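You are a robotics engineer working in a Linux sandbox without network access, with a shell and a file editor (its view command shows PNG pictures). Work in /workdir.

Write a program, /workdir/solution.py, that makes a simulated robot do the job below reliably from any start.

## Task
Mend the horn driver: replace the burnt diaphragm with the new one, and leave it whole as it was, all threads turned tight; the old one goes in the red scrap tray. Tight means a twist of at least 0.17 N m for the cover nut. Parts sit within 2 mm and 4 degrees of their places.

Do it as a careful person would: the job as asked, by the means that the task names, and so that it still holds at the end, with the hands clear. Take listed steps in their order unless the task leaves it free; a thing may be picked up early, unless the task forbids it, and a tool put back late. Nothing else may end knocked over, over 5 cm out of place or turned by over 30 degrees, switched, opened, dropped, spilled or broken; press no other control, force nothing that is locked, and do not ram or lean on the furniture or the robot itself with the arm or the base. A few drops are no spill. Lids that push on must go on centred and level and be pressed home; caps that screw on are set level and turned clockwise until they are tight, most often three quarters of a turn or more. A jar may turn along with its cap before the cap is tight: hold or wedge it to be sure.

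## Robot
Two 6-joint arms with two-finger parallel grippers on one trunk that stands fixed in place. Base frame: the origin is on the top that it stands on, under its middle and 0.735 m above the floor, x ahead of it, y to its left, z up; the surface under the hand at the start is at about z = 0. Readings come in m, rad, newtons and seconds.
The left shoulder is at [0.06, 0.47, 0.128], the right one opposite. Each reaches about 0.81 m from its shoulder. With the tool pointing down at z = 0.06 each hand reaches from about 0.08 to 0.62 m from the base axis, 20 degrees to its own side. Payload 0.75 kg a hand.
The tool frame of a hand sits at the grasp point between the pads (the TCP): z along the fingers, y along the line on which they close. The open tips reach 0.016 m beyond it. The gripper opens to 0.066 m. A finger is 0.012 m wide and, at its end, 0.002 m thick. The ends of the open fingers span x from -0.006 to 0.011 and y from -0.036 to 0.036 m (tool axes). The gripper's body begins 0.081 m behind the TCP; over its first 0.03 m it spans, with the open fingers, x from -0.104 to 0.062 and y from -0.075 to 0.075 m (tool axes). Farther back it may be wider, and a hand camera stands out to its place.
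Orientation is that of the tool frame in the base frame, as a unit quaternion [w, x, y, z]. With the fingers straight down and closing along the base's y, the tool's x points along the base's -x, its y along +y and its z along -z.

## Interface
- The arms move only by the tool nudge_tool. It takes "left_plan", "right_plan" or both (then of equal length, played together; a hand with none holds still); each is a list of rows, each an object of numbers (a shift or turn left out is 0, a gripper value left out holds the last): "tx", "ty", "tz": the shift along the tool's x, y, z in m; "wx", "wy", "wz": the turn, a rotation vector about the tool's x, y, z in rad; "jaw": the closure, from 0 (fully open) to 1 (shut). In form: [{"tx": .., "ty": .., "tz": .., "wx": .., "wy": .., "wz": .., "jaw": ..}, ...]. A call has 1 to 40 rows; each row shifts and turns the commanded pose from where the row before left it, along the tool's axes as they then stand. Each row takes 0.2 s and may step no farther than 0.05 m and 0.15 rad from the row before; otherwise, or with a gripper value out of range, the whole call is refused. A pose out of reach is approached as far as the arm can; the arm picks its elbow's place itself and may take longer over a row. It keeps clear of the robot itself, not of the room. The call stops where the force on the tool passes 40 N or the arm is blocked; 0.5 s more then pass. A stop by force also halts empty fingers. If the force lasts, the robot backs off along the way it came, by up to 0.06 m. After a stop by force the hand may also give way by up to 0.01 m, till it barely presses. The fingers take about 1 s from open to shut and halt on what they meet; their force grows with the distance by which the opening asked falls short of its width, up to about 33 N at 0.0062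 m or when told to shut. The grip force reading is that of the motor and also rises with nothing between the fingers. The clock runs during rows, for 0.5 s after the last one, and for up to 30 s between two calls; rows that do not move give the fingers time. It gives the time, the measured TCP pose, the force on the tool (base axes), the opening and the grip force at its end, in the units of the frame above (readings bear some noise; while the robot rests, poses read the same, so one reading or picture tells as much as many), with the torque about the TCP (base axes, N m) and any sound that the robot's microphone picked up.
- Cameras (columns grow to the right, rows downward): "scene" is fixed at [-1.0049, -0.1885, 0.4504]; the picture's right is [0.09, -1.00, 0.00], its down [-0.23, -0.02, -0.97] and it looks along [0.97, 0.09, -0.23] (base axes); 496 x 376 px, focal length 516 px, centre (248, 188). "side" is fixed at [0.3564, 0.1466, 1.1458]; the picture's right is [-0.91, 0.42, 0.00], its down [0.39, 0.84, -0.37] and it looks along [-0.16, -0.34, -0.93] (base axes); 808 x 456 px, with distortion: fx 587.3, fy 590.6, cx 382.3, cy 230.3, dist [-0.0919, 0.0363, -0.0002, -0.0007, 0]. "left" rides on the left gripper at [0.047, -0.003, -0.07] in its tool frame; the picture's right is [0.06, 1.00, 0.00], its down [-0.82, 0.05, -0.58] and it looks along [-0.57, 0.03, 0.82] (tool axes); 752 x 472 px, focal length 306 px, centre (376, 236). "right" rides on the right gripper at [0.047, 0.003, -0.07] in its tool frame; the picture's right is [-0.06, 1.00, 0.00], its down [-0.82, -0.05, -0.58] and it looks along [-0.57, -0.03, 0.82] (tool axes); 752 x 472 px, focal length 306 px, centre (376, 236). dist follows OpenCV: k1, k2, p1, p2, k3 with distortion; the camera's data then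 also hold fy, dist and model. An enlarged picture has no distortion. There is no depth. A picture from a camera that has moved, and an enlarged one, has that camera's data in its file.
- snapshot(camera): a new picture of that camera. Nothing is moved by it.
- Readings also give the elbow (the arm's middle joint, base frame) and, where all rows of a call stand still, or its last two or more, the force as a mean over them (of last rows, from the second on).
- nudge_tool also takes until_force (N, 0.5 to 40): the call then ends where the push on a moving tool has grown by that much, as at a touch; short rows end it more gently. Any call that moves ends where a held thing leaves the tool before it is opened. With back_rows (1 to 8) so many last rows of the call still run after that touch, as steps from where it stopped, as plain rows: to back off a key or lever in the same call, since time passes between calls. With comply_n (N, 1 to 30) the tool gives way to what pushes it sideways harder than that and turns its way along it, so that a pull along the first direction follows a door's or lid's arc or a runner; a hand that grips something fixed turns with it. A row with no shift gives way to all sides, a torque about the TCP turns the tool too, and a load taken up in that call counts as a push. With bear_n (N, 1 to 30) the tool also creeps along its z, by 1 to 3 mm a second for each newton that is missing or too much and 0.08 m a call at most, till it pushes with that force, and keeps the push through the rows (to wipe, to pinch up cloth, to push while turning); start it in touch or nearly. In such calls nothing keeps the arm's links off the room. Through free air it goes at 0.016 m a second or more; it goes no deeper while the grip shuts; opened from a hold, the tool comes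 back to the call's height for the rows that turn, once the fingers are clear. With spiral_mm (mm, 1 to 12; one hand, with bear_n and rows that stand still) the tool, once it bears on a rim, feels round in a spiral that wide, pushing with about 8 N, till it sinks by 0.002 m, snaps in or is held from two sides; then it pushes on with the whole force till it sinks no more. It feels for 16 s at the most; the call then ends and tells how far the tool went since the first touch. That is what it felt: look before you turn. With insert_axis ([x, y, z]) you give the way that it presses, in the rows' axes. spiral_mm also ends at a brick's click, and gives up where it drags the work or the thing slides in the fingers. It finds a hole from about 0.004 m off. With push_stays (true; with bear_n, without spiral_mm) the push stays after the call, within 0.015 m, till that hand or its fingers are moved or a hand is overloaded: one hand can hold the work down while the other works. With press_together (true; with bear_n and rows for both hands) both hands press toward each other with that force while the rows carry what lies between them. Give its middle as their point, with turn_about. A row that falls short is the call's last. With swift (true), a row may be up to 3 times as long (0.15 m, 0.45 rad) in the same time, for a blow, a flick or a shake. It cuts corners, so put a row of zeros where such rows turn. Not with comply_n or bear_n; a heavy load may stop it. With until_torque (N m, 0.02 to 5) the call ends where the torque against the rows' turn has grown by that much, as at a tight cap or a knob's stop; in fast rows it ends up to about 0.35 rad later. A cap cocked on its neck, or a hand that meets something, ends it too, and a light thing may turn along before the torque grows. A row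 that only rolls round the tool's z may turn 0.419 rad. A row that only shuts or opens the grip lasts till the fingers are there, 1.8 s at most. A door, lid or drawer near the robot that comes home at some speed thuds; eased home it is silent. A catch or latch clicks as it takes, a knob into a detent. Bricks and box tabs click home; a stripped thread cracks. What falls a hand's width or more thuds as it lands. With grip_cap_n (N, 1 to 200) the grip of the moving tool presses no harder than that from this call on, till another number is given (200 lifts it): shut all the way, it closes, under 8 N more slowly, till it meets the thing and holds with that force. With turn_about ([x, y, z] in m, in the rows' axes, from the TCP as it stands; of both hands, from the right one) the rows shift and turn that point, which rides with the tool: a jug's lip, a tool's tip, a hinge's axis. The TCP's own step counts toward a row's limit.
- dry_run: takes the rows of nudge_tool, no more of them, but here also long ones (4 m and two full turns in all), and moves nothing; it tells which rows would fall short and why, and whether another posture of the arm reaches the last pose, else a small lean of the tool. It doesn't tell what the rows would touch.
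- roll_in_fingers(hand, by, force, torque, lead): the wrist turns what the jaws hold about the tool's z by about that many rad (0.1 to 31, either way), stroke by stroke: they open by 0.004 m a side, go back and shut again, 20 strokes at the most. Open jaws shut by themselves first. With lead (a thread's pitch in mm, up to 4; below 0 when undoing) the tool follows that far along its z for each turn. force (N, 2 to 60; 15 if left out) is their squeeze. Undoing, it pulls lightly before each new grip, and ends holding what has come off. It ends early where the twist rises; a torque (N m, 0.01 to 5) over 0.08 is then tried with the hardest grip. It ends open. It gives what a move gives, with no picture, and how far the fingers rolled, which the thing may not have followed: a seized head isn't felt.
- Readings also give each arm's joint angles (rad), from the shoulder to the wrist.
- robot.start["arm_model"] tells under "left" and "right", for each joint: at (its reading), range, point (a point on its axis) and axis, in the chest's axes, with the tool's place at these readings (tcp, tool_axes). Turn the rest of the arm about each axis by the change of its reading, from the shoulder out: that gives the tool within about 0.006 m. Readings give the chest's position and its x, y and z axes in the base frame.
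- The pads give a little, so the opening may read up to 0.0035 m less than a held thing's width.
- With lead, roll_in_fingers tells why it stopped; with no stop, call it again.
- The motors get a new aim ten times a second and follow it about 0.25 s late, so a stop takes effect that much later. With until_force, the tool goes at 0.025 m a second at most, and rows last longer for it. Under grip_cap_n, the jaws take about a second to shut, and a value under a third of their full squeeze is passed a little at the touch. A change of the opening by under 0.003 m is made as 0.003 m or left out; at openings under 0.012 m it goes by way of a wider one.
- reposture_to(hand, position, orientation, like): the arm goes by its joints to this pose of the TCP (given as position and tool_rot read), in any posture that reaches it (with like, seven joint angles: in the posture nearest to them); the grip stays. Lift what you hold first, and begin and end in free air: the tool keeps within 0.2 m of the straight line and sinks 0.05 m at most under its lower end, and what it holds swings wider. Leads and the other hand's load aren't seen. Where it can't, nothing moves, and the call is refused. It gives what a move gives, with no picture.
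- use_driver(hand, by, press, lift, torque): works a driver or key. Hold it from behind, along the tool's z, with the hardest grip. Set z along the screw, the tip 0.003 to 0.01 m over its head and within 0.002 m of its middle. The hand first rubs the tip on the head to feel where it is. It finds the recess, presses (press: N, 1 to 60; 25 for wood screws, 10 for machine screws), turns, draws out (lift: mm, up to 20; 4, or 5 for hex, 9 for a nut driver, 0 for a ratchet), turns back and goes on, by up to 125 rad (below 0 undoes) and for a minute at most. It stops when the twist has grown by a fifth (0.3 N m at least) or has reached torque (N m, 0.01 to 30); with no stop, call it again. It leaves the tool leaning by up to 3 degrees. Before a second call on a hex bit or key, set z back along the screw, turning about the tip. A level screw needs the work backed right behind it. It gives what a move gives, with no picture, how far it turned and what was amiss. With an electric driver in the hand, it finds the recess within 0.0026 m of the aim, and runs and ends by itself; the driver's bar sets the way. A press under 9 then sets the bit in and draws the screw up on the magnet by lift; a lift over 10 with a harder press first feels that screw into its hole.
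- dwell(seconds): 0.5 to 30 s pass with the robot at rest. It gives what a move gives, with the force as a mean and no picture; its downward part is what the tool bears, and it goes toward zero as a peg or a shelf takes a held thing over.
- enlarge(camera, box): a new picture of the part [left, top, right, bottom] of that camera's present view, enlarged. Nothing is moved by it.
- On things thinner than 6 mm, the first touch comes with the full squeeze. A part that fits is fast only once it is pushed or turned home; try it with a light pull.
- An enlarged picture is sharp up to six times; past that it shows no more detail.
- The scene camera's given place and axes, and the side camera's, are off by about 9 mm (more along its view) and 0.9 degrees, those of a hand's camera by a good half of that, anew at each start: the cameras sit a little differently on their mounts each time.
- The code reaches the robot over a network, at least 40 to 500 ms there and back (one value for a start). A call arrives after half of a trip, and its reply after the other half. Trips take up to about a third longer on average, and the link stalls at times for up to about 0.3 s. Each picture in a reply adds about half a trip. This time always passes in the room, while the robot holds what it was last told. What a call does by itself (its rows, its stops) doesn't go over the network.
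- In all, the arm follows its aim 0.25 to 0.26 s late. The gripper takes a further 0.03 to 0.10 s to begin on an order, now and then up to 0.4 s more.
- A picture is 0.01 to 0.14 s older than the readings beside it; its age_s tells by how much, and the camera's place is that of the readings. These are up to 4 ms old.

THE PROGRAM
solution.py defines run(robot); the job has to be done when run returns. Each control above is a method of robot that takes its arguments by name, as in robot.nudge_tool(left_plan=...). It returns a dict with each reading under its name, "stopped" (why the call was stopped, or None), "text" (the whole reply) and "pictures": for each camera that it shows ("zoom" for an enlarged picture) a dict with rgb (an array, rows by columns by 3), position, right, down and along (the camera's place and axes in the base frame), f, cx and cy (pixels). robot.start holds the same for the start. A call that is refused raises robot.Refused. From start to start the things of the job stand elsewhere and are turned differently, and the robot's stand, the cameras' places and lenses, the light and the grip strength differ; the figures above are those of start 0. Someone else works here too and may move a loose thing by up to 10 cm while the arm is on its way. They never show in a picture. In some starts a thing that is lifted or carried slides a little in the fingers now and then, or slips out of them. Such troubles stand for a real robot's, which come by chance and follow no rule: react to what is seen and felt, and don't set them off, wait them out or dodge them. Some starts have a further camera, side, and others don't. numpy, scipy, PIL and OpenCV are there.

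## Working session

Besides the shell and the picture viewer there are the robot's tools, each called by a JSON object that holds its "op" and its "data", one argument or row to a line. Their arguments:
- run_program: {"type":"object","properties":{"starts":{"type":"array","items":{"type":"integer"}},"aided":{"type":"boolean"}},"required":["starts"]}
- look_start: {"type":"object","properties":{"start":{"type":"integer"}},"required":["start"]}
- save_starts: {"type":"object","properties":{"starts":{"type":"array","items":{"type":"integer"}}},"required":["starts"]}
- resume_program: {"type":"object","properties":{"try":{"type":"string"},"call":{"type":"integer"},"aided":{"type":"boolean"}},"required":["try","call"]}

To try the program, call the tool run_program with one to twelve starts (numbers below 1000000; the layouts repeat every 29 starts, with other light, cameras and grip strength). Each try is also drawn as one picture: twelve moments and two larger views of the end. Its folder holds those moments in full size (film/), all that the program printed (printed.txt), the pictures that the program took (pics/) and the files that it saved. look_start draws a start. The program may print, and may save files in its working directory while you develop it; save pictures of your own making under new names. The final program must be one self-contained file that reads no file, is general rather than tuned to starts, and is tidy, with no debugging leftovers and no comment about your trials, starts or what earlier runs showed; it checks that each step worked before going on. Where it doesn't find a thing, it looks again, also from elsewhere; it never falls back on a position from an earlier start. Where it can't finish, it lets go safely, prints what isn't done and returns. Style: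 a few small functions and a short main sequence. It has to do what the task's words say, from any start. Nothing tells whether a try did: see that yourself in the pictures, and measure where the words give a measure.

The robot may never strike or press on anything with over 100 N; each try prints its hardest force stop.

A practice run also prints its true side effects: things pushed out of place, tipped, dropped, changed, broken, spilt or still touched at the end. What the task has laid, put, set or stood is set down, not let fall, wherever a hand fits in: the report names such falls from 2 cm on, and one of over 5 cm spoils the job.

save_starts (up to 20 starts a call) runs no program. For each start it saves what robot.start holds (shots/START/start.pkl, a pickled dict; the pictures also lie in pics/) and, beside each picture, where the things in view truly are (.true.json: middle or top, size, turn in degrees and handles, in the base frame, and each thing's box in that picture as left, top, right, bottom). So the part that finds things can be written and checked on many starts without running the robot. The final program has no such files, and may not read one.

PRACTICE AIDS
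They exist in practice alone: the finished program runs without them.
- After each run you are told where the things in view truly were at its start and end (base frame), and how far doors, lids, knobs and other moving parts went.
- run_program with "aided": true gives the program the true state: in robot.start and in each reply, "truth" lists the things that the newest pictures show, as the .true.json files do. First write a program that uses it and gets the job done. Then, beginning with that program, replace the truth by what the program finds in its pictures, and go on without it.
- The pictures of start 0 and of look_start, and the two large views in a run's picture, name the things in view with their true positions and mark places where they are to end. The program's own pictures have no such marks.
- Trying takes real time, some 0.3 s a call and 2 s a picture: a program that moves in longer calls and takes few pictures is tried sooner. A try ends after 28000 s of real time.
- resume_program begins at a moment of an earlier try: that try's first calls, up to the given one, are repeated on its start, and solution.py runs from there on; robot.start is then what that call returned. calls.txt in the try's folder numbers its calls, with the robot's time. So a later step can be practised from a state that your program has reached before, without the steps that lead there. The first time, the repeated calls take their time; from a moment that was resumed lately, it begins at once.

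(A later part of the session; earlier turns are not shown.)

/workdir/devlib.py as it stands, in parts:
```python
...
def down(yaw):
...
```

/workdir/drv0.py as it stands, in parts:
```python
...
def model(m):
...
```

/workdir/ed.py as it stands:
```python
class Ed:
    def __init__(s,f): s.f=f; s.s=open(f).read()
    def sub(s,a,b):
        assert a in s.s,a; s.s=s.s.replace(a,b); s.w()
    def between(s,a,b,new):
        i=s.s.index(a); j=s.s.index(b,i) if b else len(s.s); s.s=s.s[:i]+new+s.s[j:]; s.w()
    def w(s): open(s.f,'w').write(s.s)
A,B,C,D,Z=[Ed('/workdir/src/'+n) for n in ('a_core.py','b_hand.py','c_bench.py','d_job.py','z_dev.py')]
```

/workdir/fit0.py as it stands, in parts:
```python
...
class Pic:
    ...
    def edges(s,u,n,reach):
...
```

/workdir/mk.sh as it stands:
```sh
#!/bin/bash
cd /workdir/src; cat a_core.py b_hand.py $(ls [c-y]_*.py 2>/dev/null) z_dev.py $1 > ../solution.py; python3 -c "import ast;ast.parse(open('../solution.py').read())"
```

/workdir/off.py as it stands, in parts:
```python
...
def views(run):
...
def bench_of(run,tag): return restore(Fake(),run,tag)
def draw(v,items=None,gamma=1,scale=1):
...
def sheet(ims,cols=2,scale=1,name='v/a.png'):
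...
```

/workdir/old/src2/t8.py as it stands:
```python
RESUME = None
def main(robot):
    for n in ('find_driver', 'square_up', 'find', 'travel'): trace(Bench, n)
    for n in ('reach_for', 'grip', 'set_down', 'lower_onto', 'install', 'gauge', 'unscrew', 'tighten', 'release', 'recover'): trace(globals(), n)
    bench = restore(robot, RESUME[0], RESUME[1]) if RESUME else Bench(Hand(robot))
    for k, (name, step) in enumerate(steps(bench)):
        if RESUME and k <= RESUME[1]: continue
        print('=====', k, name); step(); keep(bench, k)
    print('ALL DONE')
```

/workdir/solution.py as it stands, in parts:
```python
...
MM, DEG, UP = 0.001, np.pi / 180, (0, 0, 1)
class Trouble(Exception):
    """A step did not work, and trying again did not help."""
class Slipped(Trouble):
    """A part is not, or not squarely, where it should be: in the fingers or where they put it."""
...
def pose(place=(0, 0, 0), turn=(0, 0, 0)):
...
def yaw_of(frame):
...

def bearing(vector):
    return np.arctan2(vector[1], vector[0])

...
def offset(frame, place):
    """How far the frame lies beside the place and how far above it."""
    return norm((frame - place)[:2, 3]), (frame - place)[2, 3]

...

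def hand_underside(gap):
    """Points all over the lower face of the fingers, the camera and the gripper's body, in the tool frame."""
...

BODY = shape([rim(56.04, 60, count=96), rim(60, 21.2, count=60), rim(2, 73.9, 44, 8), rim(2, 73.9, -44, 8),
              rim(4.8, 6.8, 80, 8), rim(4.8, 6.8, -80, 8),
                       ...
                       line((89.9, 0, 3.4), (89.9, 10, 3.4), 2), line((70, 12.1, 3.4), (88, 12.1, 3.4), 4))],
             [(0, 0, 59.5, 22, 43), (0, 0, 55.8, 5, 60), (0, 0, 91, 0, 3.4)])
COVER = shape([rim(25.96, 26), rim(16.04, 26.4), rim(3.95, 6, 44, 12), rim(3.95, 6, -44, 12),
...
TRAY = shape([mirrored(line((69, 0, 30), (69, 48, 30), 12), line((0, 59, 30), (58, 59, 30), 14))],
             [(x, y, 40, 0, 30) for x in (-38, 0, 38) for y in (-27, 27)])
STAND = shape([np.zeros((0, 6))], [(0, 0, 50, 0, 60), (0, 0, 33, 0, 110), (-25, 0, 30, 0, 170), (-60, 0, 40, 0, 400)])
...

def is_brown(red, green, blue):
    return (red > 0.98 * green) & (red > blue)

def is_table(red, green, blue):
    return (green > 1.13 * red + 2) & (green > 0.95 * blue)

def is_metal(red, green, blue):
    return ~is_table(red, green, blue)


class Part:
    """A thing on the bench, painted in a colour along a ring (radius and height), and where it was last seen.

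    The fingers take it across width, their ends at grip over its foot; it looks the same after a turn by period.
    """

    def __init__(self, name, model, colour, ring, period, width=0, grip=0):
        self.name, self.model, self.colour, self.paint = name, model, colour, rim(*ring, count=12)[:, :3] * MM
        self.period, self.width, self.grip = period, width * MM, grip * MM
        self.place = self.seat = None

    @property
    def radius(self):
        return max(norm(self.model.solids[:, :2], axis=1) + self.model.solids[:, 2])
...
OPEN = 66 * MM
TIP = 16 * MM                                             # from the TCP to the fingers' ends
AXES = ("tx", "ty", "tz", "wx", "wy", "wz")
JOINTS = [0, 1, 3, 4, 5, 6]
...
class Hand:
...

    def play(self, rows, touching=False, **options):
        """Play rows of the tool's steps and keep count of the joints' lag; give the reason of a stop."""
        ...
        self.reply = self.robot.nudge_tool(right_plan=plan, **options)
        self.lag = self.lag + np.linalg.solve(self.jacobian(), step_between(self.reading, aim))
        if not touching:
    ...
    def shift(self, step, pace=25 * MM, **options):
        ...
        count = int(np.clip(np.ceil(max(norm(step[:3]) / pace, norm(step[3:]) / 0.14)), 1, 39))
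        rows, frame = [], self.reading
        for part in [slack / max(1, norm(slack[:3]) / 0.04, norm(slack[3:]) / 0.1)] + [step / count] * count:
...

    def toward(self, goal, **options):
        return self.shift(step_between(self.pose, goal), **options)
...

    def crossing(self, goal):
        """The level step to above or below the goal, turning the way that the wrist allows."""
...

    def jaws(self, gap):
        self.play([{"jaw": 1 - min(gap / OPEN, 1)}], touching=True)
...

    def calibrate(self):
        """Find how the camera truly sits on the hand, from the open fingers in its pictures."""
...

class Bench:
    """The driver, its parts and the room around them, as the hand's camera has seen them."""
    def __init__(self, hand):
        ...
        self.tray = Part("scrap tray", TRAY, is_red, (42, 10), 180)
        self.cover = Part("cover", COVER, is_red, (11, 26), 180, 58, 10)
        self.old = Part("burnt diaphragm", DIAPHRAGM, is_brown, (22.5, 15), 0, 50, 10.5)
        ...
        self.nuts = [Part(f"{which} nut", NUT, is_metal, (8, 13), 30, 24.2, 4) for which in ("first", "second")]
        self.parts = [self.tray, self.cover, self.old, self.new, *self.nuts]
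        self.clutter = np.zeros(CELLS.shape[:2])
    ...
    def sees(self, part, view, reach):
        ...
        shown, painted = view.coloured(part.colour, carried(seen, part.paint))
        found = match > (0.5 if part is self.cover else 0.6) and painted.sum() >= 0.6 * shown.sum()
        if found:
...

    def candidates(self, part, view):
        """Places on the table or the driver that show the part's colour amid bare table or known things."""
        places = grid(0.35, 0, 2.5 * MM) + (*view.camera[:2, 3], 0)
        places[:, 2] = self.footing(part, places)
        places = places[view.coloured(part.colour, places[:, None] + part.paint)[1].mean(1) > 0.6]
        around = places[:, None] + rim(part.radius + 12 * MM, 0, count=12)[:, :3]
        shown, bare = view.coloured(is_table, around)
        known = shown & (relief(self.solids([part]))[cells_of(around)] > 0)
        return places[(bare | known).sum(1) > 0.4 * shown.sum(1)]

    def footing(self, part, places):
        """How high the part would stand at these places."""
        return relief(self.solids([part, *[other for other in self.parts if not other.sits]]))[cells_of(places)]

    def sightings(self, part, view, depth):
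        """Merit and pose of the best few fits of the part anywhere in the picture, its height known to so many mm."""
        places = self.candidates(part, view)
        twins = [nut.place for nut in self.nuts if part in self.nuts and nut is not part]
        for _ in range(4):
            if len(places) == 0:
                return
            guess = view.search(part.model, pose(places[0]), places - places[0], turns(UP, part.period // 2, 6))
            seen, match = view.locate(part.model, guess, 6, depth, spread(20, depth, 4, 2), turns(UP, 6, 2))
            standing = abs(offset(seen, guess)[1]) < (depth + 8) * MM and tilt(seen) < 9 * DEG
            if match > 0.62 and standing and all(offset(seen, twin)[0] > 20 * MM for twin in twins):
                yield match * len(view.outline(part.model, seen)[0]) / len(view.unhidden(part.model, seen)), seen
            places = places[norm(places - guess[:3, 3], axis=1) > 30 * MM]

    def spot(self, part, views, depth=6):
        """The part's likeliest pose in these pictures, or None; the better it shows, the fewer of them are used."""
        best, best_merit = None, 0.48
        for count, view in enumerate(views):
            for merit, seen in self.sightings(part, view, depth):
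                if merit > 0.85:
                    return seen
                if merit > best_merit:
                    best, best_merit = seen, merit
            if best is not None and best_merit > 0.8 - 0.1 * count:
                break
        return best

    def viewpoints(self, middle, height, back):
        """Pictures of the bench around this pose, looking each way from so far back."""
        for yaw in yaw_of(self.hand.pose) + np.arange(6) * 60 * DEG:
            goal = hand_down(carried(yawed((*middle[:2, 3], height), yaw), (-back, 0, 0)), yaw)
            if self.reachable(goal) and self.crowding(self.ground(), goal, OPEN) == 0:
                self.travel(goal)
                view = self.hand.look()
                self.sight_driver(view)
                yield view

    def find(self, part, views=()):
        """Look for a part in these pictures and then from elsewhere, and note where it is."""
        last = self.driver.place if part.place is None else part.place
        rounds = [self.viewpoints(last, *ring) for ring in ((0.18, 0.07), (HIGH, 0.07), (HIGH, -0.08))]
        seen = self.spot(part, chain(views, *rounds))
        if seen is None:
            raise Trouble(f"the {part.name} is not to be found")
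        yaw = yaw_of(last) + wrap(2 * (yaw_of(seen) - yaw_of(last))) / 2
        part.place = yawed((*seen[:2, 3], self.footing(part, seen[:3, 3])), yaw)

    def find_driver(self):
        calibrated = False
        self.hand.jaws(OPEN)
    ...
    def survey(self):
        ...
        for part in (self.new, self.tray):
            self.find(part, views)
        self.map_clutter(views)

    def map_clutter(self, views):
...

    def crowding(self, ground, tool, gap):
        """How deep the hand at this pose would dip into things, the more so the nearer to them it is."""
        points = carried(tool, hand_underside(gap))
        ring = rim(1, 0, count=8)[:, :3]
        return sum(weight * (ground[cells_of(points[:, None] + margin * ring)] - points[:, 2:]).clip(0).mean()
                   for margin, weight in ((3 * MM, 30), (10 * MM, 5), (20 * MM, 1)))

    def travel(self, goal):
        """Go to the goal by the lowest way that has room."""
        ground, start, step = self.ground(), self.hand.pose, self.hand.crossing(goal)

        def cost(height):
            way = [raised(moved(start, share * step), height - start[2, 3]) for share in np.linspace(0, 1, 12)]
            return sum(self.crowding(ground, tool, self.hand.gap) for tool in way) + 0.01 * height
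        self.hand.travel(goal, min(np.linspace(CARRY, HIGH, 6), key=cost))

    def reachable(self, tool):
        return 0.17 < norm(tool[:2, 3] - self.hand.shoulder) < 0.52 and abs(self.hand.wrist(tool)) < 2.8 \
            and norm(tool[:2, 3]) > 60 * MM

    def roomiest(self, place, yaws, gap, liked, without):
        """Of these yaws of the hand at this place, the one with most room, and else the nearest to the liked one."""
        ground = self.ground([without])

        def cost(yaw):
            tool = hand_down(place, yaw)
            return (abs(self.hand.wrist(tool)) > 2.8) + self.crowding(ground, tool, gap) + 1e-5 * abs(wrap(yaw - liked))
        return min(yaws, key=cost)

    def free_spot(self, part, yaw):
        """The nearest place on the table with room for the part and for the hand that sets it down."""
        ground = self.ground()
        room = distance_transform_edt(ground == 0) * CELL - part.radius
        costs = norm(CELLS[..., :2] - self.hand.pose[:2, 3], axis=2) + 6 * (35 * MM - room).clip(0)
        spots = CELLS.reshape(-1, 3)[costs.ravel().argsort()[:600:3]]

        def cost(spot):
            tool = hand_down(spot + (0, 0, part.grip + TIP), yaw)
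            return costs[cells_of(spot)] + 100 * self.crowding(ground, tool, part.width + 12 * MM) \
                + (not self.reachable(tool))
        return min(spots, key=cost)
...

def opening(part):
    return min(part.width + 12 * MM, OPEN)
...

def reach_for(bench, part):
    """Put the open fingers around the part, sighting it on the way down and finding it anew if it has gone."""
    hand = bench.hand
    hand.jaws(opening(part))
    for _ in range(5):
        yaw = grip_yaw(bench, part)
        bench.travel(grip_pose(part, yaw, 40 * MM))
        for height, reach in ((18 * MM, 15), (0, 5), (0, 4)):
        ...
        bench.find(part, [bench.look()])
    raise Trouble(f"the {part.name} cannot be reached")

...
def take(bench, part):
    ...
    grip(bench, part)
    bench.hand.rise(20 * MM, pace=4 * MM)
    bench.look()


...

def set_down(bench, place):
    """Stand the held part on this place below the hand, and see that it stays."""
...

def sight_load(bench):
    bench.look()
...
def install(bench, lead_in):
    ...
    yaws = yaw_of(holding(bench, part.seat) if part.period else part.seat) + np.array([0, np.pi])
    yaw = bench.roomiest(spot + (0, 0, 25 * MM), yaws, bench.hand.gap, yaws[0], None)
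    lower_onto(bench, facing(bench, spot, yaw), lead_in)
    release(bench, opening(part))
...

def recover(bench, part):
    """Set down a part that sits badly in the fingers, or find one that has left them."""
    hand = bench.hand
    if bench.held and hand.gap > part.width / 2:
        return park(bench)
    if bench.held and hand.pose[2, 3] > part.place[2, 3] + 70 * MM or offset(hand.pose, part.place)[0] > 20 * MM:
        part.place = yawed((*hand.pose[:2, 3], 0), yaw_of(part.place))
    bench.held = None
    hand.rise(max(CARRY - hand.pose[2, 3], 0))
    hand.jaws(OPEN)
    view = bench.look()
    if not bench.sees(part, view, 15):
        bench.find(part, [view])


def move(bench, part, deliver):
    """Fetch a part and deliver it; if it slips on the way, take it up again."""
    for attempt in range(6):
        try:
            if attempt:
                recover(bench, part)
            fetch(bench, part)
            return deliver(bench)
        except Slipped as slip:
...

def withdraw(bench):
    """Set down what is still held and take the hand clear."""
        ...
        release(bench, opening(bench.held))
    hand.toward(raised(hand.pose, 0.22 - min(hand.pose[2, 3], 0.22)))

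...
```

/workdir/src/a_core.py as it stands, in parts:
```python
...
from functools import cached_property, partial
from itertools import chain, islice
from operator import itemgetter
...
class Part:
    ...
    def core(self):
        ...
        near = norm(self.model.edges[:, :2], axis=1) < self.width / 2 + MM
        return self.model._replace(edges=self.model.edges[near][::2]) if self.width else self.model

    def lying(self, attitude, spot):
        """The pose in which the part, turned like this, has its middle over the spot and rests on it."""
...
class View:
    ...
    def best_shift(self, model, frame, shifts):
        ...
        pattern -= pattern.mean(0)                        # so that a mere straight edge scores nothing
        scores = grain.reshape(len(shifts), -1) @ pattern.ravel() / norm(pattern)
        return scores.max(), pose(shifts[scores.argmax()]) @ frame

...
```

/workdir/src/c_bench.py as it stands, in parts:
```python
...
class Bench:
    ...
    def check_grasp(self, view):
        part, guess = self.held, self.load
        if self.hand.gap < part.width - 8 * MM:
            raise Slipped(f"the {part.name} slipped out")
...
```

View /workdir/v/a.png

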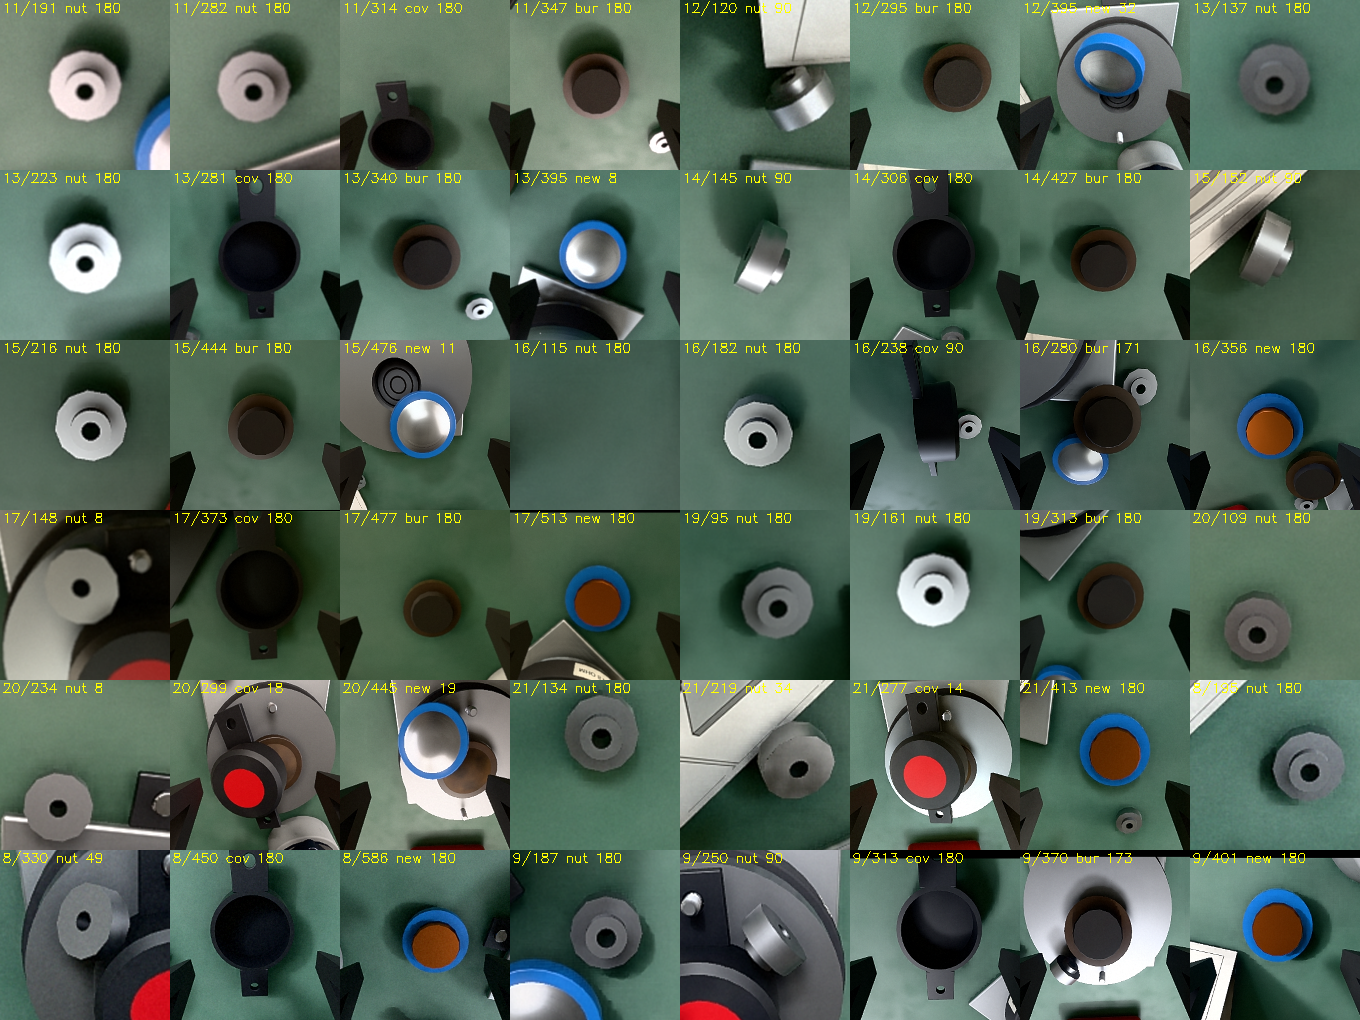

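```bash
cd /workdir && cp -r src old/src4 && cat > /tmp/e1.py <<'E'
from ed import *
# ---- core
A.sub('from itertools import chain, islice','from itertools import chain, islice, product')
A.sub('''def bearing(vector):''','''def plumb(tool, height):
    """The tool at this height, pointing straight down."""
    return hand_down((*tool[:2, 3], height), yaw_of(tool))


def bearing(vector):''')
A.between('def hand_underside','BODY = shape','''def hand_hull(gap):
    """Points all over the fingers, the camera, the gripper's body and the wrist, in the tool frame."""
    half = gap / MM / 2
    steps = [((-4, 9), half + 2, 16), ((-10, 13), half + 12, -8), ((-17, 17), half + 20, -25), ((-22, 20), half + 40, -43),
             ((30, 66), 22, -62), ((-40, 40), 75, -81), ((-104, 62), 45, -81), ((-104, 62), 45, -115), ((-45, 45), 45, -200)]
    return np.array([(x, y, z) for ends, half, z in steps
                     for x in np.linspace(*ends, 2 + (ends[1] - ends[0]) // 20)
                     for y in (np.linspace(-half, half, 5) if z < -50 else (-half, half))]) * MM


''')
A.sub("[(0, 0, 59.5, 22, 43), (0, 0, 55.8, 5, 60), (0, 0, 91, 0, 3.4)])","[(0, 0, 59.5, 22, 43), (0, 0, 55.8, 5, 60), (0, 0, 91, 0, 3.4), (44, 0, 3.6, 60, 73), (-44, 0, 3.6, 60, 73)])")
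A.sub("             [(x, y, 40, 0, 30) for x in (-38, 0, 38) for y in (-27, 27)])",
"             [(x, y, 7, 0, 29) for x, y in mirrored(line((69, 0, 0), (69, 56, 0), 5), line((0, 59, 0), (66, 59, 0), 6))[:, :2]]\n             + [(0, 0, 75, 0, 4)])")
A.between('def is_brown','def is_table','')
A.sub('''def is_metal(red, green, blue):
    return ~is_table(red, green, blue)
''','''def is_plain(*rgb):
    return ~is_table(*rgb) & ~is_blue(*rgb)
''')
A.between('class Part:','    @property\n    def radius','''class Part:
    """A thing on the bench, painted in a colour along a ring (radius and height), and where it was last seen.

    The fingers pinch it across width at the height of its waist; it looks the same after a turn by period.
    """

    def __init__(self, name, model, colour, ring, period, width=0, waist=0):
        self.name, self.model, self.colour, self.paint = name, model, colour, rim(*ring, count=12)[:, :3] * MM
        self.period, self.width, self.waist = period, width * MM, waist * MM
        self.place = self.seat = None

''')
A.between('    def lying(self','    @property\n    def sits','''    def corners(self, frame):
        return carried(frame, np.r_[self.model.edges[::4, :3], [(0, 0, self.model.solids[:, 4].max())]])

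    def middle(self, frame):
        return carried(frame, (0, 0, self.model.solids[:, 4].max() / 2))

    def lying(self, attitude, spot):
        """The pose in which the part, turned like this, has its middle over the spot and its round part rests on it."""
        lowest = carried(attitude, np.r_[self.core.edges[:, :3], [(0, 0, self.model.solids[:, 4].max())]])[:, 2].min()
        return pose(spot - np.r_[self.middle(attitude)[:2], lowest]) @ attitude

''')
A.sub("self.model.edges[near][::2]) if self.width else self.model","self.model.edges[near][::2]) if self.width else self.model")
A.sub("/ norm(pattern)\n","/ (norm(pattern) + 1e-6)\n")
# ---- hand
B.sub('''TIP = 16 * MM                                             # from the TCP to the fingers' ends
''','''TIP, PINCH = 16 * MM, 11 * MM                             # from the TCP to the fingers' ends, and to where they pinch
''')
B.between('    def play(self','        self.lag = self.lag + np','''    def rows(self, steps):
        """Steps in the base's axes, as rows in the axes of the moving tool."""
        frame = self.reading
        for step in steps:
            yield dict(zip(AXES, np.r_[step[:3] @ frame[:3, :3], step[3:] @ frame[:3, :3]].tolist()))
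            frame = moved(frame, step)

    def play(self, rows, touching=False, **options):
        """Play rows of the tool's steps and keep count of the joints' lag; give the reason of a stop."""
        aim, rows = self.reading, list(rows)
        for row in rows:
            step = [row.get(name, 0) for name in AXES]
            aim = aim @ pose(step[:3], step[3:])
        self.reply = self.robot.nudge_tool(right_plan=rows, **options)
''')
B.between('        rows, frame = [], self.reading','    def toward','''        slack /= max(1, norm(slack[:3]) / 0.04, norm(slack[3:]) / 0.1)
        return self.play(self.rows([slack] + [step / count] * count), **options)

    def press(self, drag):
        """Sink until the load bears lightly on something, and keep it so while dragging it this way."""
        still, count = [np.zeros(6)] * 7, min(int(norm(drag) / (2 * MM)) + 1, 26)
        steps = still + [np.r_[drag, 0, 0, 0] / count] * count + still
        self.check(self.play(self.rows(steps), bear_n=4, insert_axis=(-self.reading[2, :3]).tolist()))

''')
B.between('    def crossing(self','    def jaws','''    def back_off(self, distance):
        self.check(self.toward(self.pose @ pose((0, 0, -distance)), pace=8 * MM))

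    def crossing(self, goal):
        """The step to the goal's place and yaw, turning the way that the wrist allows."""
        swing = wrap(bearing(goal[:2, 3] - self.shoulder) - bearing(self.pose[:2, 3] - self.shoulder))
        turn = swing + self.reply["right_joint angles"][6] - self.wrist(goal)
        return np.r_[(goal - self.pose)[:3, 3], 0, 0, turn + wrap(yaw_of(goal) - yaw_of(self.pose) - turn)]

    def reaches(self, goal):
        steps = [self.crossing(goal), step_between(moved(self.pose, self.crossing(goal)), goal)]
        return "every row is in reach" in self.robot.dry_run(right_plan=list(self.rows(steps)))["text"]

    def travel(self, goal, height):
        """Rise to this height with the hand plumb, cross to above the goal and sink to it."""
        above = plumb(goal, max(height, goal[2, 3]))
        if offset(self.pose, goal)[0] > 20 * MM or abs(self.crossing(goal)[5]) > 20 * DEG:
            clear = plumb(self.pose, max(above[2, 3], self.pose[2, 3]))
            if not self.near(clear, 5 * MM):
                self.check(self.toward(clear))
            self.check(self.shift(self.crossing(above)))
            self.go(above, 8 * MM)
        self.go(goal, pace=15 * MM)

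''')
B.sub('''    def calibrate(self):''','''    def close_up(self, view, point):
        """An enlarged picture around this point, if that is far off and the hand still where it took the view."""
        size, zoom = np.array(view.masked.shape[::-1]), min(3 / MM / view.scale(point), 6)
        if zoom < 1.2 or not np.allclose(view.camera, self.pose @ self.mount):
            return view
        corner = (view.pixels(point) - size / zoom / 2).clip(0, size - size / zoom)
        return self.look([int(side) for side in (*corner, *corner + size / zoom)])

    def calibrate(self):''')
# ---- bench
C.between('        self.cover = Part(','        self.parts =','''        self.cover = Part("cover", COVER, is_plain, (20, 13), 180, 58, 15)
        self.old = Part("burnt diaphragm", DIAPHRAGM, is_plain, (22.5, 12), 0, 50, 15.5)
        self.new = Part("new diaphragm", DIAPHRAGM, is_blue, (22.5, 12), 0, 50, 15.5)
        self.nuts = [Part(f"{which} nut", NUT, is_plain, (8, 9), 30, 24.2, 9) for which in ("first", "second")]
''')
C.sub("if self.hand.gap < part.width - 8 * MM:","if self.hand.gap < 3 * MM:")
C.sub("painted.sum() >= 0.6 * shown.sum()","painted.sum() >= 0.4 * shown.sum()")
C.between('    def candidates(self','    def viewpoints','''    def candidates(self, part, view):
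        """Places on the table or the driver that show the part's colour amid bare table or known things."""
        places = grid(0.4, 0, max(part.width / 12, 2 * MM) if part.width else 2.5 * MM) + (*view.camera[:2, 3], 0)
        places[:, 2] = self.footing(part, places)
        places = places[view.coloured(is_plain if part.colour is is_plain else lambda *rgb: ~is_table(*rgb), places + part.paint.mean(0))[1]]
        places = places[view.coloured(part.colour, places[:, None] + part.paint)[1].mean(1) > 0.3]
        sighted = Shape(np.c_[places + part.paint.mean(0), places], self.solids([part]))
        places = view.unhidden(sighted, np.eye(4))[:, 3:]
        around = places[:, None] + rim(part.radius + 12 * MM, 0, count=12)[:, :3]
        shown, bare = view.coloured(is_table, around)
        known = shown & (relief(self.solids([part]))[cells_of(around)] > 0)
        return places[(bare | known).sum(1) > 0.4 * shown.sum(1)]

    def hunches(self, part, view):
        """Rough poses of the part in the picture, the likeliest first."""
        places = self.candidates(part, view)
        keys = places[:, :2] // (30 * MM) @ (1000, 1)
        found = [max(trials(part, view, places[keys == key], 45), key=itemgetter(0)) for key in np.unique(keys)]
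        return distinct(found, lambda one, other: offset(part.middle(one), part.middle(other))[0] > part.radius)

    def sightings(self, part, view, depth):
        """Merit and pose of the best few fits of the part anywhere in the picture, its height known to so many mm."""
        others = [other.middle(other.place) for other in self.parts
                  if other is not part and other.place is not None and other.width >= part.width > 0]
        for hunch in islice(self.hunches(part, view), 5):
            middle = part.middle(hunch)
            close = self.hand.close_up(view, middle) if part.width else view
            for merit, seen in examine(part, close, (*middle[:2], self.footing(part, middle)), depth):
                if all(norm((part.middle(seen) - other) * (1, 1, 1.8)) > 22 * MM for other in others):
                    yield merit, seen

    def spot(self, part, views, depth=6):
        """The part's likeliest pose in these pictures, or None; the better it shows, the fewer of them are used."""
        merit, best = 0.48, None
        for count, view in enumerate(views):
            merit, best = max([(merit, best), *self.sightings(part, view, depth)], key=itemgetter(0))
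            if best is not None and merit > 0.75 - 0.05 * count:
                break
        return best

''')
C.sub('''class Bench:''','''def distinct(scored, differ):
    """The poses in the order of their scores, without those that are like a better one."""
    frames = [frame for _, frame in sorted(scored, key=itemgetter(0), reverse=True)]
    while frames:
        yield frames[0]
        frames = [frame for frame in frames[1:] if differ(frames[0], frame)]


def trials(part, view, spots, pitch):
    """Score and pose of the part on the best of these spots, for attitudes so many degrees apart."""
    middle = spots.mean(0)
    small = view.shrunk(min(20 * (45 / pitch) ** 0.5 / (part.width or part.radius) / view.scale(middle), 1))
    return [small.best_shift(part.core, part.lying(attitude, middle), spots - middle)
            for attitude in (tumbles(pitch) if part.width else turns(UP, 90, pitch / 3))]


def examine(part, view, spot, depth):
    """Merit and pose of the part fitted at about this spot in its likeliest attitudes."""
    size, sigma = part.width or part.radius, spread(20, depth, 8 if part.width else 4, 4)
    found = trials(part, view, spot + grid(size / 2, 0, size / 20), 15)
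    small = view.shrunk(min(35 / size / view.scale(spot), 1))
    for guess in islice(distinct(found, lambda one, other: one[:3, 2] @ other[:3, 2] < 0.85), 6):
        _, seen = small.locate(part.model, guess, 3, depth, sigma, part.spins)
        _, seen = view.locate(part.model, seen, 2, 0, sigma, part.spins)
        if abs(offset(seen, guess)[1]) < (depth + 12) * MM:
            yield view.merit(part.model, seen), seen


class Bench:''')
A.sub('''    """How far the frame lies beside the place and how far above it."""
    return norm((frame - place)[:2, 3]), (frame - place)[2, 3]''','''    """How far the frame lies beside the place and how far above it."""
    return norm((frame - place)[:2, 3]), (frame - place)[2, 3]''')
C.sub("offset(part.middle(one), part.middle(other))[0] > part.radius","norm(part.middle(one) - part.middle(other)) > part.radius")
C.between('    def viewpoints','    def find_driver','''    def viewpoints(self, middle, height, back):
        """Pictures of the bench around this pose, looking each way from so far back."""
        for yaw in yaw_of(self.hand.pose) + np.arange(6) * 60 * DEG:
            goal = hand_down(carried(yawed((*middle[:2, 3], height), yaw), (-back, 0, 0)), yaw)
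            if self.handy(goal) and self.crowding(self.ground(), goal, OPEN) == 0 and self.hand.reaches(goal):
                self.travel(goal)
                yield self.overlook()

    def overlook(self):
        view = self.hand.look()
        self.sight_driver(view)
        return view

    def find(self, part, views):
        """Look for a part in these pictures and then from elsewhere, and note where it is."""
        rings = [(self.hand.pose, 0.18, 0.07), (self.hand.pose, HIGH, 0.07), (self.driver.place, HIGH, -0.08)]
        seen = self.spot(part, chain(views, *[self.viewpoints(*ring) for ring in rings]))
        if seen is None:
            raise Trouble(f"the {part.name} is not to be found")
        part.place = seen

''')
C.sub('''            self.find(part, views)
''','''            self.find(part, views)
            part.place = yawed((*part.middle(part.place)[:2], 0), yaw_of(part.place))
''')
C.between('    def crowding',None,'''    def crowding(self, ground, tool, gap):
        """How deep the hand at this pose would dip into things, the more so the nearer to them it is."""
        hull = hand_hull(gap)
        points = carried(tool, hull) - np.outer(hull[:, 2] < -50 * MM, (0, 0, 10 * MM))
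        if self.held:
            points = np.r_[points, self.held.corners(tool @ self.grasp)]
        ring = rim(1, 0, count=8)[:, :3]
        return sum(weight * (ground[cells_of(points[:, None] + margin * ring)] - points[:, 2:]).clip(0).sum() / 800
                   for margin, weight in ((3 * MM, 30), (10 * MM, 5), (20 * MM, 1)))

    def travel(self, goal):
        """Go to the goal by the lowest way that has room."""
        ground, start, step = self.ground(), self.hand.pose, self.hand.crossing(goal)

        def cost(height):
            way = [plumb(moved(start, share * step), height) for share in np.linspace(0, 1, 12)]
            return sum(self.crowding(ground, tool, self.hand.gap) for tool in way) + 0.01 * height
        self.hand.travel(goal, min(np.linspace(CARRY, HIGH, 6), key=cost))

    def handy(self, tool):
        """Whether the arm would be neither stretched nor cramped at this pose."""
        wrist = carried(tool, (0, 0, -0.2))[:2]
        return 0.17 < norm(wrist - self.hand.shoulder) < 0.52 and norm(wrist) > 60 * MM and abs(self.hand.wrist(tool)) < 2.8

    def roomiest(self, options, tools_of, gap, without=None, toll=lambda option: 0):
        """The option whose poses of the hand are in reach and have most room, need least turning and cost least toll."""
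        ground = self.ground([without])

        def cost(option):
            tools = tools_of(option)
            return sum(self.crowding(ground, tool, gap) + 0.002 * (not self.handy(tool)) for tool in tools) \\
                + 1e-5 * abs(wrap(yaw_of(tools[0]) - yaw_of(self.hand.pose))) + toll(option)
        for option in sorted(options, key=cost):
            if all(self.hand.reaches(tool) for tool in tools_of(option)):
                return option
        raise Trouble("the hand does not reach there")

    def free_spots(self, part):
        """Places on the table near the hand, each with a toll for its distance and for want of room for the part."""
        room = distance_transform_edt(self.ground() == 0) * CELL - part.radius
        tolls = (norm(CELLS[..., :2] - self.hand.pose[:2, 3], axis=2) + 6 * (35 * MM - room).clip(0)).ravel() / 100
        return [(CELLS.reshape(-1, 3)[cell], tolls[cell]) for cell in tolls.argsort()[:600:5]]
''')
# ---- job
D.between('def opening','def reach_for','''LEANS = np.array([-46, -25, -12, 0, 12, 25, 37]) * DEG     # about the fingers' closing line, as far as the table allows


def opening(part):
    return min(part.width + 12 * MM, OPEN)


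def grip_pose(part, yaw, back=0, lean=0):
    """The fingers at the part's waist, their ends clear of what it lies on; or so far back from there."""
    tool = hand_down(carried(part.place, (0, 0, part.waist)), yaw) @ pose(turn=(0, lean, 0)) @ pose((0, 0, -PINCH))
    room = carried(tool, hand_hull(0)[:4])[:, 2].min() - part.corners(part.place)[:, 2].min()
    return raised(tool, max(2.5 * MM - room, 0)) @ pose((0, 0, -back))


def grip_way(bench, part):
    """Yaw and lean of a hand that closes across the part's axis; it leans for room, or if the part is upside down."""
    axis = part.place[:3, 2]
    if abs(axis[2]) < 0.85:
        yaws = bearing(axis) + np.array([0, np.pi])
    else:
        yaws = yaw_of(part.place) + np.arange(0, 360, 180 if part.sits else part.period or 15) * DEG

    def tools_of(way):
        return [grip_pose(part, way[0], back, way[1]) for back in (0, 40 * MM)]

    def toll(way):
        return 0.008 * max(tools_of(way)[0][:3, 2] @ axis - 0.8, 0) * 5 + 0.001 * abs(way[1])
    return bench.roomiest(product(yaws, [0] if part.sits else LEANS), tools_of, opening(part), part, toll)


''')
D.between('        yaw = grip_yaw(bench, part)','    raise Trouble(f"the {part.name} cannot be reached','''        yaw, lean = grip_way(bench, part)
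        bench.travel(grip_pose(part, yaw, 40 * MM, lean))
        for back, reach in ((18 * MM, 15), (0, 5), (0, 4)):
            if not bench.sees(part, bench.look(), reach):
                break
            hand.go(grip_pose(part, yaw, back, lean), 3 * MM if back else 0.8 * MM, pace=6 * MM)
        else:
            return
        search(bench, part)
''')
D.sub('''def reach_for(bench, part):''','''def search(bench, part):
    hand = bench.hand
    hand.go(plumb(hand.pose, max(hand.pose[2, 3], 0.15)), 8 * MM)
    hand.jaws(OPEN)
    bench.find(part, [bench.overlook()])


def reach_for(bench, part):''')
D.sub('''    hand.jaws(opening(part))
    for _ in range(5):
''','''    for _ in range(5):
        hand.jaws(opening(part))
''')
D.between('def set_down','def sight_load','''def settled(grasp):
    """The grasp once the part has swung between the pads so far that the hand can lean enough to stand it level."""
    skew = np.arctan2(grasp[0, 2], -grasp[2, 2])
    return pose((0, 0, PINCH), (0, skew - skew.clip(LEANS[0], LEANS[-1]), 0)) @ pose((0, 0, -PINCH)) @ grasp


def landing(bench, spot, yaw):
    """The hand's poses where its part touches down, and where that has rolled over its edge to stand on the spot."""
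    part, upright = bench.held, inv(settled(bench.grasp))
    end = yawed(spot, yaw - yaw_of(upright)) @ upright
    load = end @ bench.grasp
    way = (part.radius * np.tan(tilt(load) / 2) + part.waist) * load[:2, 2]
    return pose((*way, spot[2] - part.corners(load)[:, 2].min())) @ end, end


def set_down(bench, spot, yaw):
    """Stand the held part on this spot, and see that it stays."""
    hand, part = bench.hand, bench.held
    bench.travel(raised(landing(bench, spot, yaw)[0], 30 * MM))
    bench.look()
    start, end = landing(bench, spot, yaw)
    hand.go(raised(start, 8 * MM), pace=8 * MM)
    hand.press((end - start)[:3, 3] * (1, 1, 0))
    bench.grasp = settled(bench.grasp)
    release(bench, opening(part))
    hand.back_off(40 * MM)
    if not (bench.sees(part, bench.look(), 10) and tilt(part.place) < 12 * DEG):
        raise Slipped(f"the {part.name} did not stay as it was put")


def park(bench):
    yaws = yaw_of(bench.hand.pose) + np.arange(8 if bench.askew else 1) * 45 * DEG
    options = [(spot, yaw, toll) for spot, toll in bench.free_spots(bench.held) for yaw in yaws]
    best = bench.roomiest(options, lambda option: landing(bench, *option[:2]), opening(bench.held), toll=itemgetter(2))
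    set_down(bench, *best[:2])


def scrap(bench):
    tray = bench.tray
    for _ in range(4):
        yaw = bench.roomiest(yaw_of(tray.place) + np.array([0.5, -0.5]) * np.pi,
                             lambda yaw: landing(bench, tray.place[:3, 3] + (0, 0, 4 * MM), yaw), OPEN)
        bench.travel(raised(landing(bench, tray.place[:3, 3], yaw)[1], 70 * MM))
        view = bench.look()
        if bench.sees(tray, view, 15):
            return set_down(bench, tray.place[:3, 3] + (0, 0, 4 * MM), yaw)
        bench.find(tray, [view])
    raise Trouble("the scrap tray cannot be reached")


''')
D.sub('''    yaw = bench.roomiest(spot + (0, 0, 25 * MM), yaws, bench.hand.gap, yaws[0], None)
''','''    yaw = bench.roomiest(yaws, lambda yaw: landing(bench, spot, yaw)[1:], bench.hand.gap)
''')
D.between('def recover','def withdraw','''def recover(bench, part):
    """Set down a part that sits badly in the fingers, or find one that has left them."""
    if bench.held and bench.hand.gap > 3 * MM:
        return park(bench)
    bench.held = None
    bench.hand.jaws(opening(part))
    search(bench, part)


def move(bench, part, deliver):
    """Fetch a part and deliver it; if it slips on the way, take it up again."""
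    for attempt in range(12):
        try:
            if attempt:
                recover(bench, part)
            fetch(bench, part)
            return deliver(bench)
        except Slipped as slip:
            print(slip)
    raise Trouble(f"the {part.name} keeps slipping")


''')
D.sub('''    bench.hand.rise(20 * MM, pace=4 * MM)
    bench.look()
''','''    bench.hand.rise(20 * MM, pace=4 * MM)
    sight_load(bench)
''')
D.sub("    hand.toward(raised(hand.pose, 0.22 - min(hand.pose[2, 3], 0.22)))","    hand.toward(plumb(hand.pose, max(hand.pose[2, 3], 0.22)))")
E
python3 /tmp/e1.py && ./mk.sh t8.py && python3 -m pyflakes solution.py 2>/dev/null | head; grep -n "reachable\|grip_yaw\|\.grip\b\|is_metal\|hand_underside" src/[a-d]_*.py
```

```text
(no output)
```

```bash
cd /workdir && export OMP_NUM_THREADS=1 && cat > /tmp/e2.py <<'E'
from ed import *
A.sub("[((-4, 9), half","[((-2, 9), half")
C.sub('''        places = places[view.coloured(is_plain if part.colour is is_plain else lambda *rgb: ~is_table(*rgb), places + part.paint.mean(0))[1]]
''','''        shown, bare = view.coloured(is_table, places + part.paint.mean(0))
        places = places[shown & ~bare]
''')
C.sub('''        part.place = seen

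''','''        about = part.place is not None and abs(wrap(yaw_of(seen) - yaw_of(part.place))) > np.pi / 2
        part.place = seen @ HALF_TURN if about else seen

''')
D.sub("0.008 * max(tools_of(way)[0][:3, 2] @ axis - 0.8, 0) * 5","0.04 * max(tools_of(way)[0][:3, 2] @ axis - 0.8, 0)")
D.sub("lambda yaw: landing(bench, spot, yaw)[1:], bench.hand.gap)","lambda yaw: landing(bench, spot, yaw)[1:], bench.hand.gap,\n                         toll=lambda yaw: 1e-4 * (yaw - yaws[0]))")
E
python3 /tmp/e2.py; cat > /tmp/hr.py <<'E'
exec(open('off.py').read()); QUIET=True
cv2.setNumThreads(1)
data=[d for d in pickle.load(open('/tmp/dropdata.pkl','rb')) if d['ks'] and sys.argv[1] in d['name']]
ranks=[]; tot=0; cache={}
for d in data[::int(sys.argv[2])]:
    if d['run'] not in cache: cache={d['run']:views(d['run'])}
    t=d['t']; V=cache[d['run']]; b=bench_of(d['run'],d['n']); tr=np.array(t[0])
    for p in b.parts: vars(p).pop('core',None)
    part=min([p for p in b.parts if d['name'] in p.name],key=lambda p:norm(p.place[:2,3]-tr[:2])); part.place=yawed((0.5,0.5,0),0)
    for k in d['ks'][-3:]:
        v=V[k]; px=v.pixels(tr)
        if not v.sample(v.masked,px[None])[0][0]: continue
        t0=time.process_time(); H=list(b.hunches(part,v)); dt=time.process_time()-t0; tot+=dt
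        r=[i for i,f in enumerate(H) if norm(v.pixels(part.middle(f))-px)/v.scale(tr)<part.width/2+0.008]
        ranks.append(r[0] if r else 99)
        if ranks[-1]>2: print(d['run'][9:],k,'tilt',t[2],'z',t[3][0],'dist',round(norm(tr-v.camera[:3,3])*1e3),'rank',ranks[-1],'of',len(H),round(dt,1),'s',flush=True)
ranks=np.array(ranks); print(sys.argv[1],len(ranks),'views; rank0',(ranks==0).sum(),'<5',(ranks<5).sum(),'cpu/view',round(tot/len(ranks),1))
E
(timeout 550 python3 /tmp/hr.py nut 1 > /tmp/o1.txt 2>&1 &  (timeout 270 python3 /tmp/hr.py cover 1; timeout 270 python3 /tmp/hr.py dia 1) > /tmp/o2.txt 2>&1; wait); cat /tmp/o1.txt /tmp/o2.txt
```

```text
<string>:344: RuntimeWarning: invalid value encountered in divide
12 86 tilt 0 z 0.086 dist 197 rank 3 of 76 9.6 s
12 112 tilt 90 z -0.005 dist 267 rank 5 of 43 5.3 s
12 115 tilt 90 z -0.005 dist 265 rank 3 of 43 5.0 s
14 140 tilt 90 z -0.005 dist 266 rank 4 of 45 5.8 s
14 142 tilt 90 z -0.005 dist 263 rank 3 of 47 5.3 s
14 145 tilt 90 z -0.005 dist 133 rank 4 of 50 5.0 s
15 143 tilt 90 z -0.005 dist 262 rank 3 of 41 5.3 s
15 145 tilt 90 z -0.005 dist 260 rank 9 of 38 5.5 s
16 115 tilt 180 z 0.0 dist 143 rank 99 of 33 4.4 s
17 231 tilt 0 z 0.086 dist 193 rank 8 of 52 7.3 s
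17 252 tilt 0 z 0.086 dist 194 rank 6 of 60 7.8 s
20 193 tilt 0 z 0.0 dist 274 rank 99 of 54 7.5 s
8 323 tilt 49 z 0.054 dist 227 rank 6 of 55 7.0 s
8 326 tilt 49 z 0.054 dist 225 rank 5 of 51 6.6 s
11 314 tilt 180 z 0.0 dist 154 rank 99 of 10 2.4 s
14 300 tilt 180 z 0.0 dist 264 rank 5 of 23 5.7 s
<string>:344: RuntimeWarning: invalid value encountered in divide
cover 39 views; rank0 29 <5 37 cpu/view 3.8
<string>:344: RuntimeWarning: invalid value encountered in divide
11 343 tilt 180 z 0.0 dist 274 rank 99 of 44 4.6 s
11 428 tilt 0 z 0.0 dist 274 rank 99 of 0 0.3 s
dia 73 views; rank0 69 <5 71 cpu/view 1.9
```

```bash
cd /workdir && export OMP_NUM_THREADS=1 && sed -n 344p src/a_core.py; cat > /tmp/gv.py <<'E'
exec(open('off.py').read()); QUIET=True
data=pickle.load(open('/tmp/dropdata.pkl','rb')); ims=[]
for a in sys.argv[1:]:
    st,k=a.split(':'); k=int(k); d=[d for d in data if d['run']=='022_start'+st and k in d['ks']][0]
    V=views(d['run']); b=bench_of(d['run'],d['n']); tr=np.array(d['t'][0]); v=V[k]
    for p in b.parts: vars(p).pop('core',None)
    part=min([p for p in b.parts if d['name'] in p.name],key=lambda p:norm(p.place[:2,3]-tr[:2])); part.place=yawed((0.5,0.5,0),0)
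    t0=time.process_time(); c=b.candidates(part,v); t1=time.process_time()
    S=sorted(b.sightings(part,v,6),key=itemgetter(0),reverse=True)[:3]; print(a,d['t'],len(c),round(t1-t0,1),round(time.process_time()-t1,1),[(round(m,2),round(tilt(f)/DEG)) for m,f in S])
    im=draw(v,[(part.model,f) for m,f in S],gamma=0.8)
    for p in v.pixels(c[::3]).round().astype(int):
        if 0<=p[0]<752 and 0<=p[1]<472: im[p[1],p[0]]=(0,128,255)
    cv2.circle(im,tuple(map(int,v.pixels(tr))),30,(255,255,255),1); ims.append(im)
sheet(ims,2)
E
python3 /tmp/gv.py 20:193 11:343 11:428 14:145
```

```text
        nearest = (-(offsets * rays[:, :2]).sum(2) / (rays[:, :2] ** 2).sum(1)).clip(enter, leave)
20:193 ([0.284, -0.105, 0.007], 6.0, 0, [0.0, 0.013]) 6688 1.7 13.7 [(np.float64(0.83), 26), (np.float64(0.75), 52), (np.float64(0.72), 152)]
11:343 ([0.054, -0.2, 0.011], -15.0, 180, [0.0, 0.023]) 1431 0.4 9.9 [(np.float64(0.6), 12), (np.float64(0.6), 167), (np.float64(0.59), 13)]
11:428 ([0.161, -0.016, 0.011], -93.0, 0, [0.0, 0.023]) 0 0.4 0.3 []<string>:344: RuntimeWarning: invalid value encountered in divide
Traceback (most recent call last):
  File "/tmp/gv.py", line 9, in <module>
    S=sorted(b.sightings(part,v,6),key=itemgetter(0),reverse=True)[:3]; print(a,d['t'],len(c),round(t1-t0,1),round(time.process_time()-t1,1),[(round(m,2),round(tilt(f)/DEG)) for m,f in S])
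      ~~~~~~^^^^^^^^^^^^^^^^^^^^^^^^^^^^^^^^^^^^^^^^^^^^^^^^^^^^^^
  File "<string>", line 774, in sightings
  File "<string>", line 599, in close_up
  File "<string>", line 1288, in _spy_look
  File "<string>", line 585, in look
AttributeError: 'Fake' object has no attribute 'enlarge'
```

View /workdir/v/a.png

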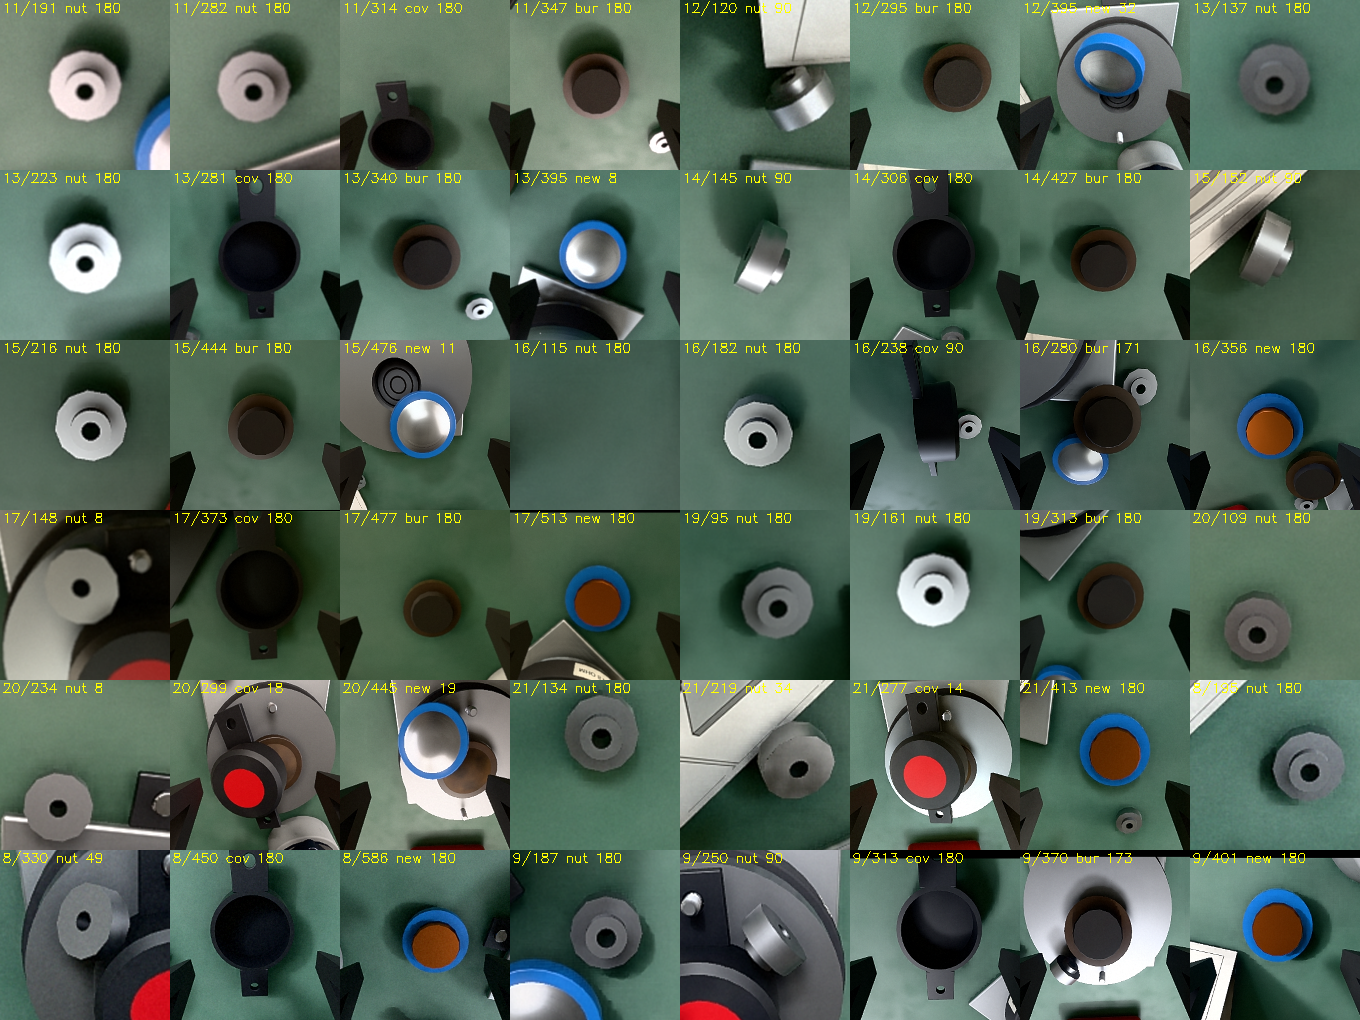

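```bash
cd /workdir && export OMP_NUM_THREADS=1 && echo "Hand.close_up=lambda s,v,p: v" >> off.py && python3 - <<'E'
from ed import *
A.sub("/ (rays[:, :2] ** 2).sum(1)).clip(enter, leave)","/ ((rays[:, :2] ** 2).sum(1) + 1e-12)).clip(enter, leave)")
C.sub("islice(self.hunches(part, view), 5)","islice(self.hunches(part, view), 8 if part.width else 3)")
E
python3 /tmp/gv.py 20:193 11:343 11:428 14:145 && echo drawn
```

```text
20:193 ([0.284, -0.105, 0.007], 6.0, 0, [0.0, 0.013]) 6688 1.7 19.5 [(np.float64(0.83), 26), (np.float64(0.75), 52), (np.float64(0.72), 152)]
11:343 ([0.054, -0.2, 0.011], -15.0, 180, [0.0, 0.023]) 1431 0.4 13.7 [(np.float64(0.6), 12), (np.float64(0.6), 167), (np.float64(0.59), 13)]
11:428 ([0.161, -0.016, 0.011], -93.0, 0, [0.0, 0.023]) 0 0.3 0.3 []
14:145 ([0.022, -0.101, 0.012], 90.0, 90, [-0.005, 0.028]) 3791 0.6 12.9 [(np.float64(0.59), 97), (np.float64(0.45), 111), (np.float64(0.41), 84)]
drawn
```

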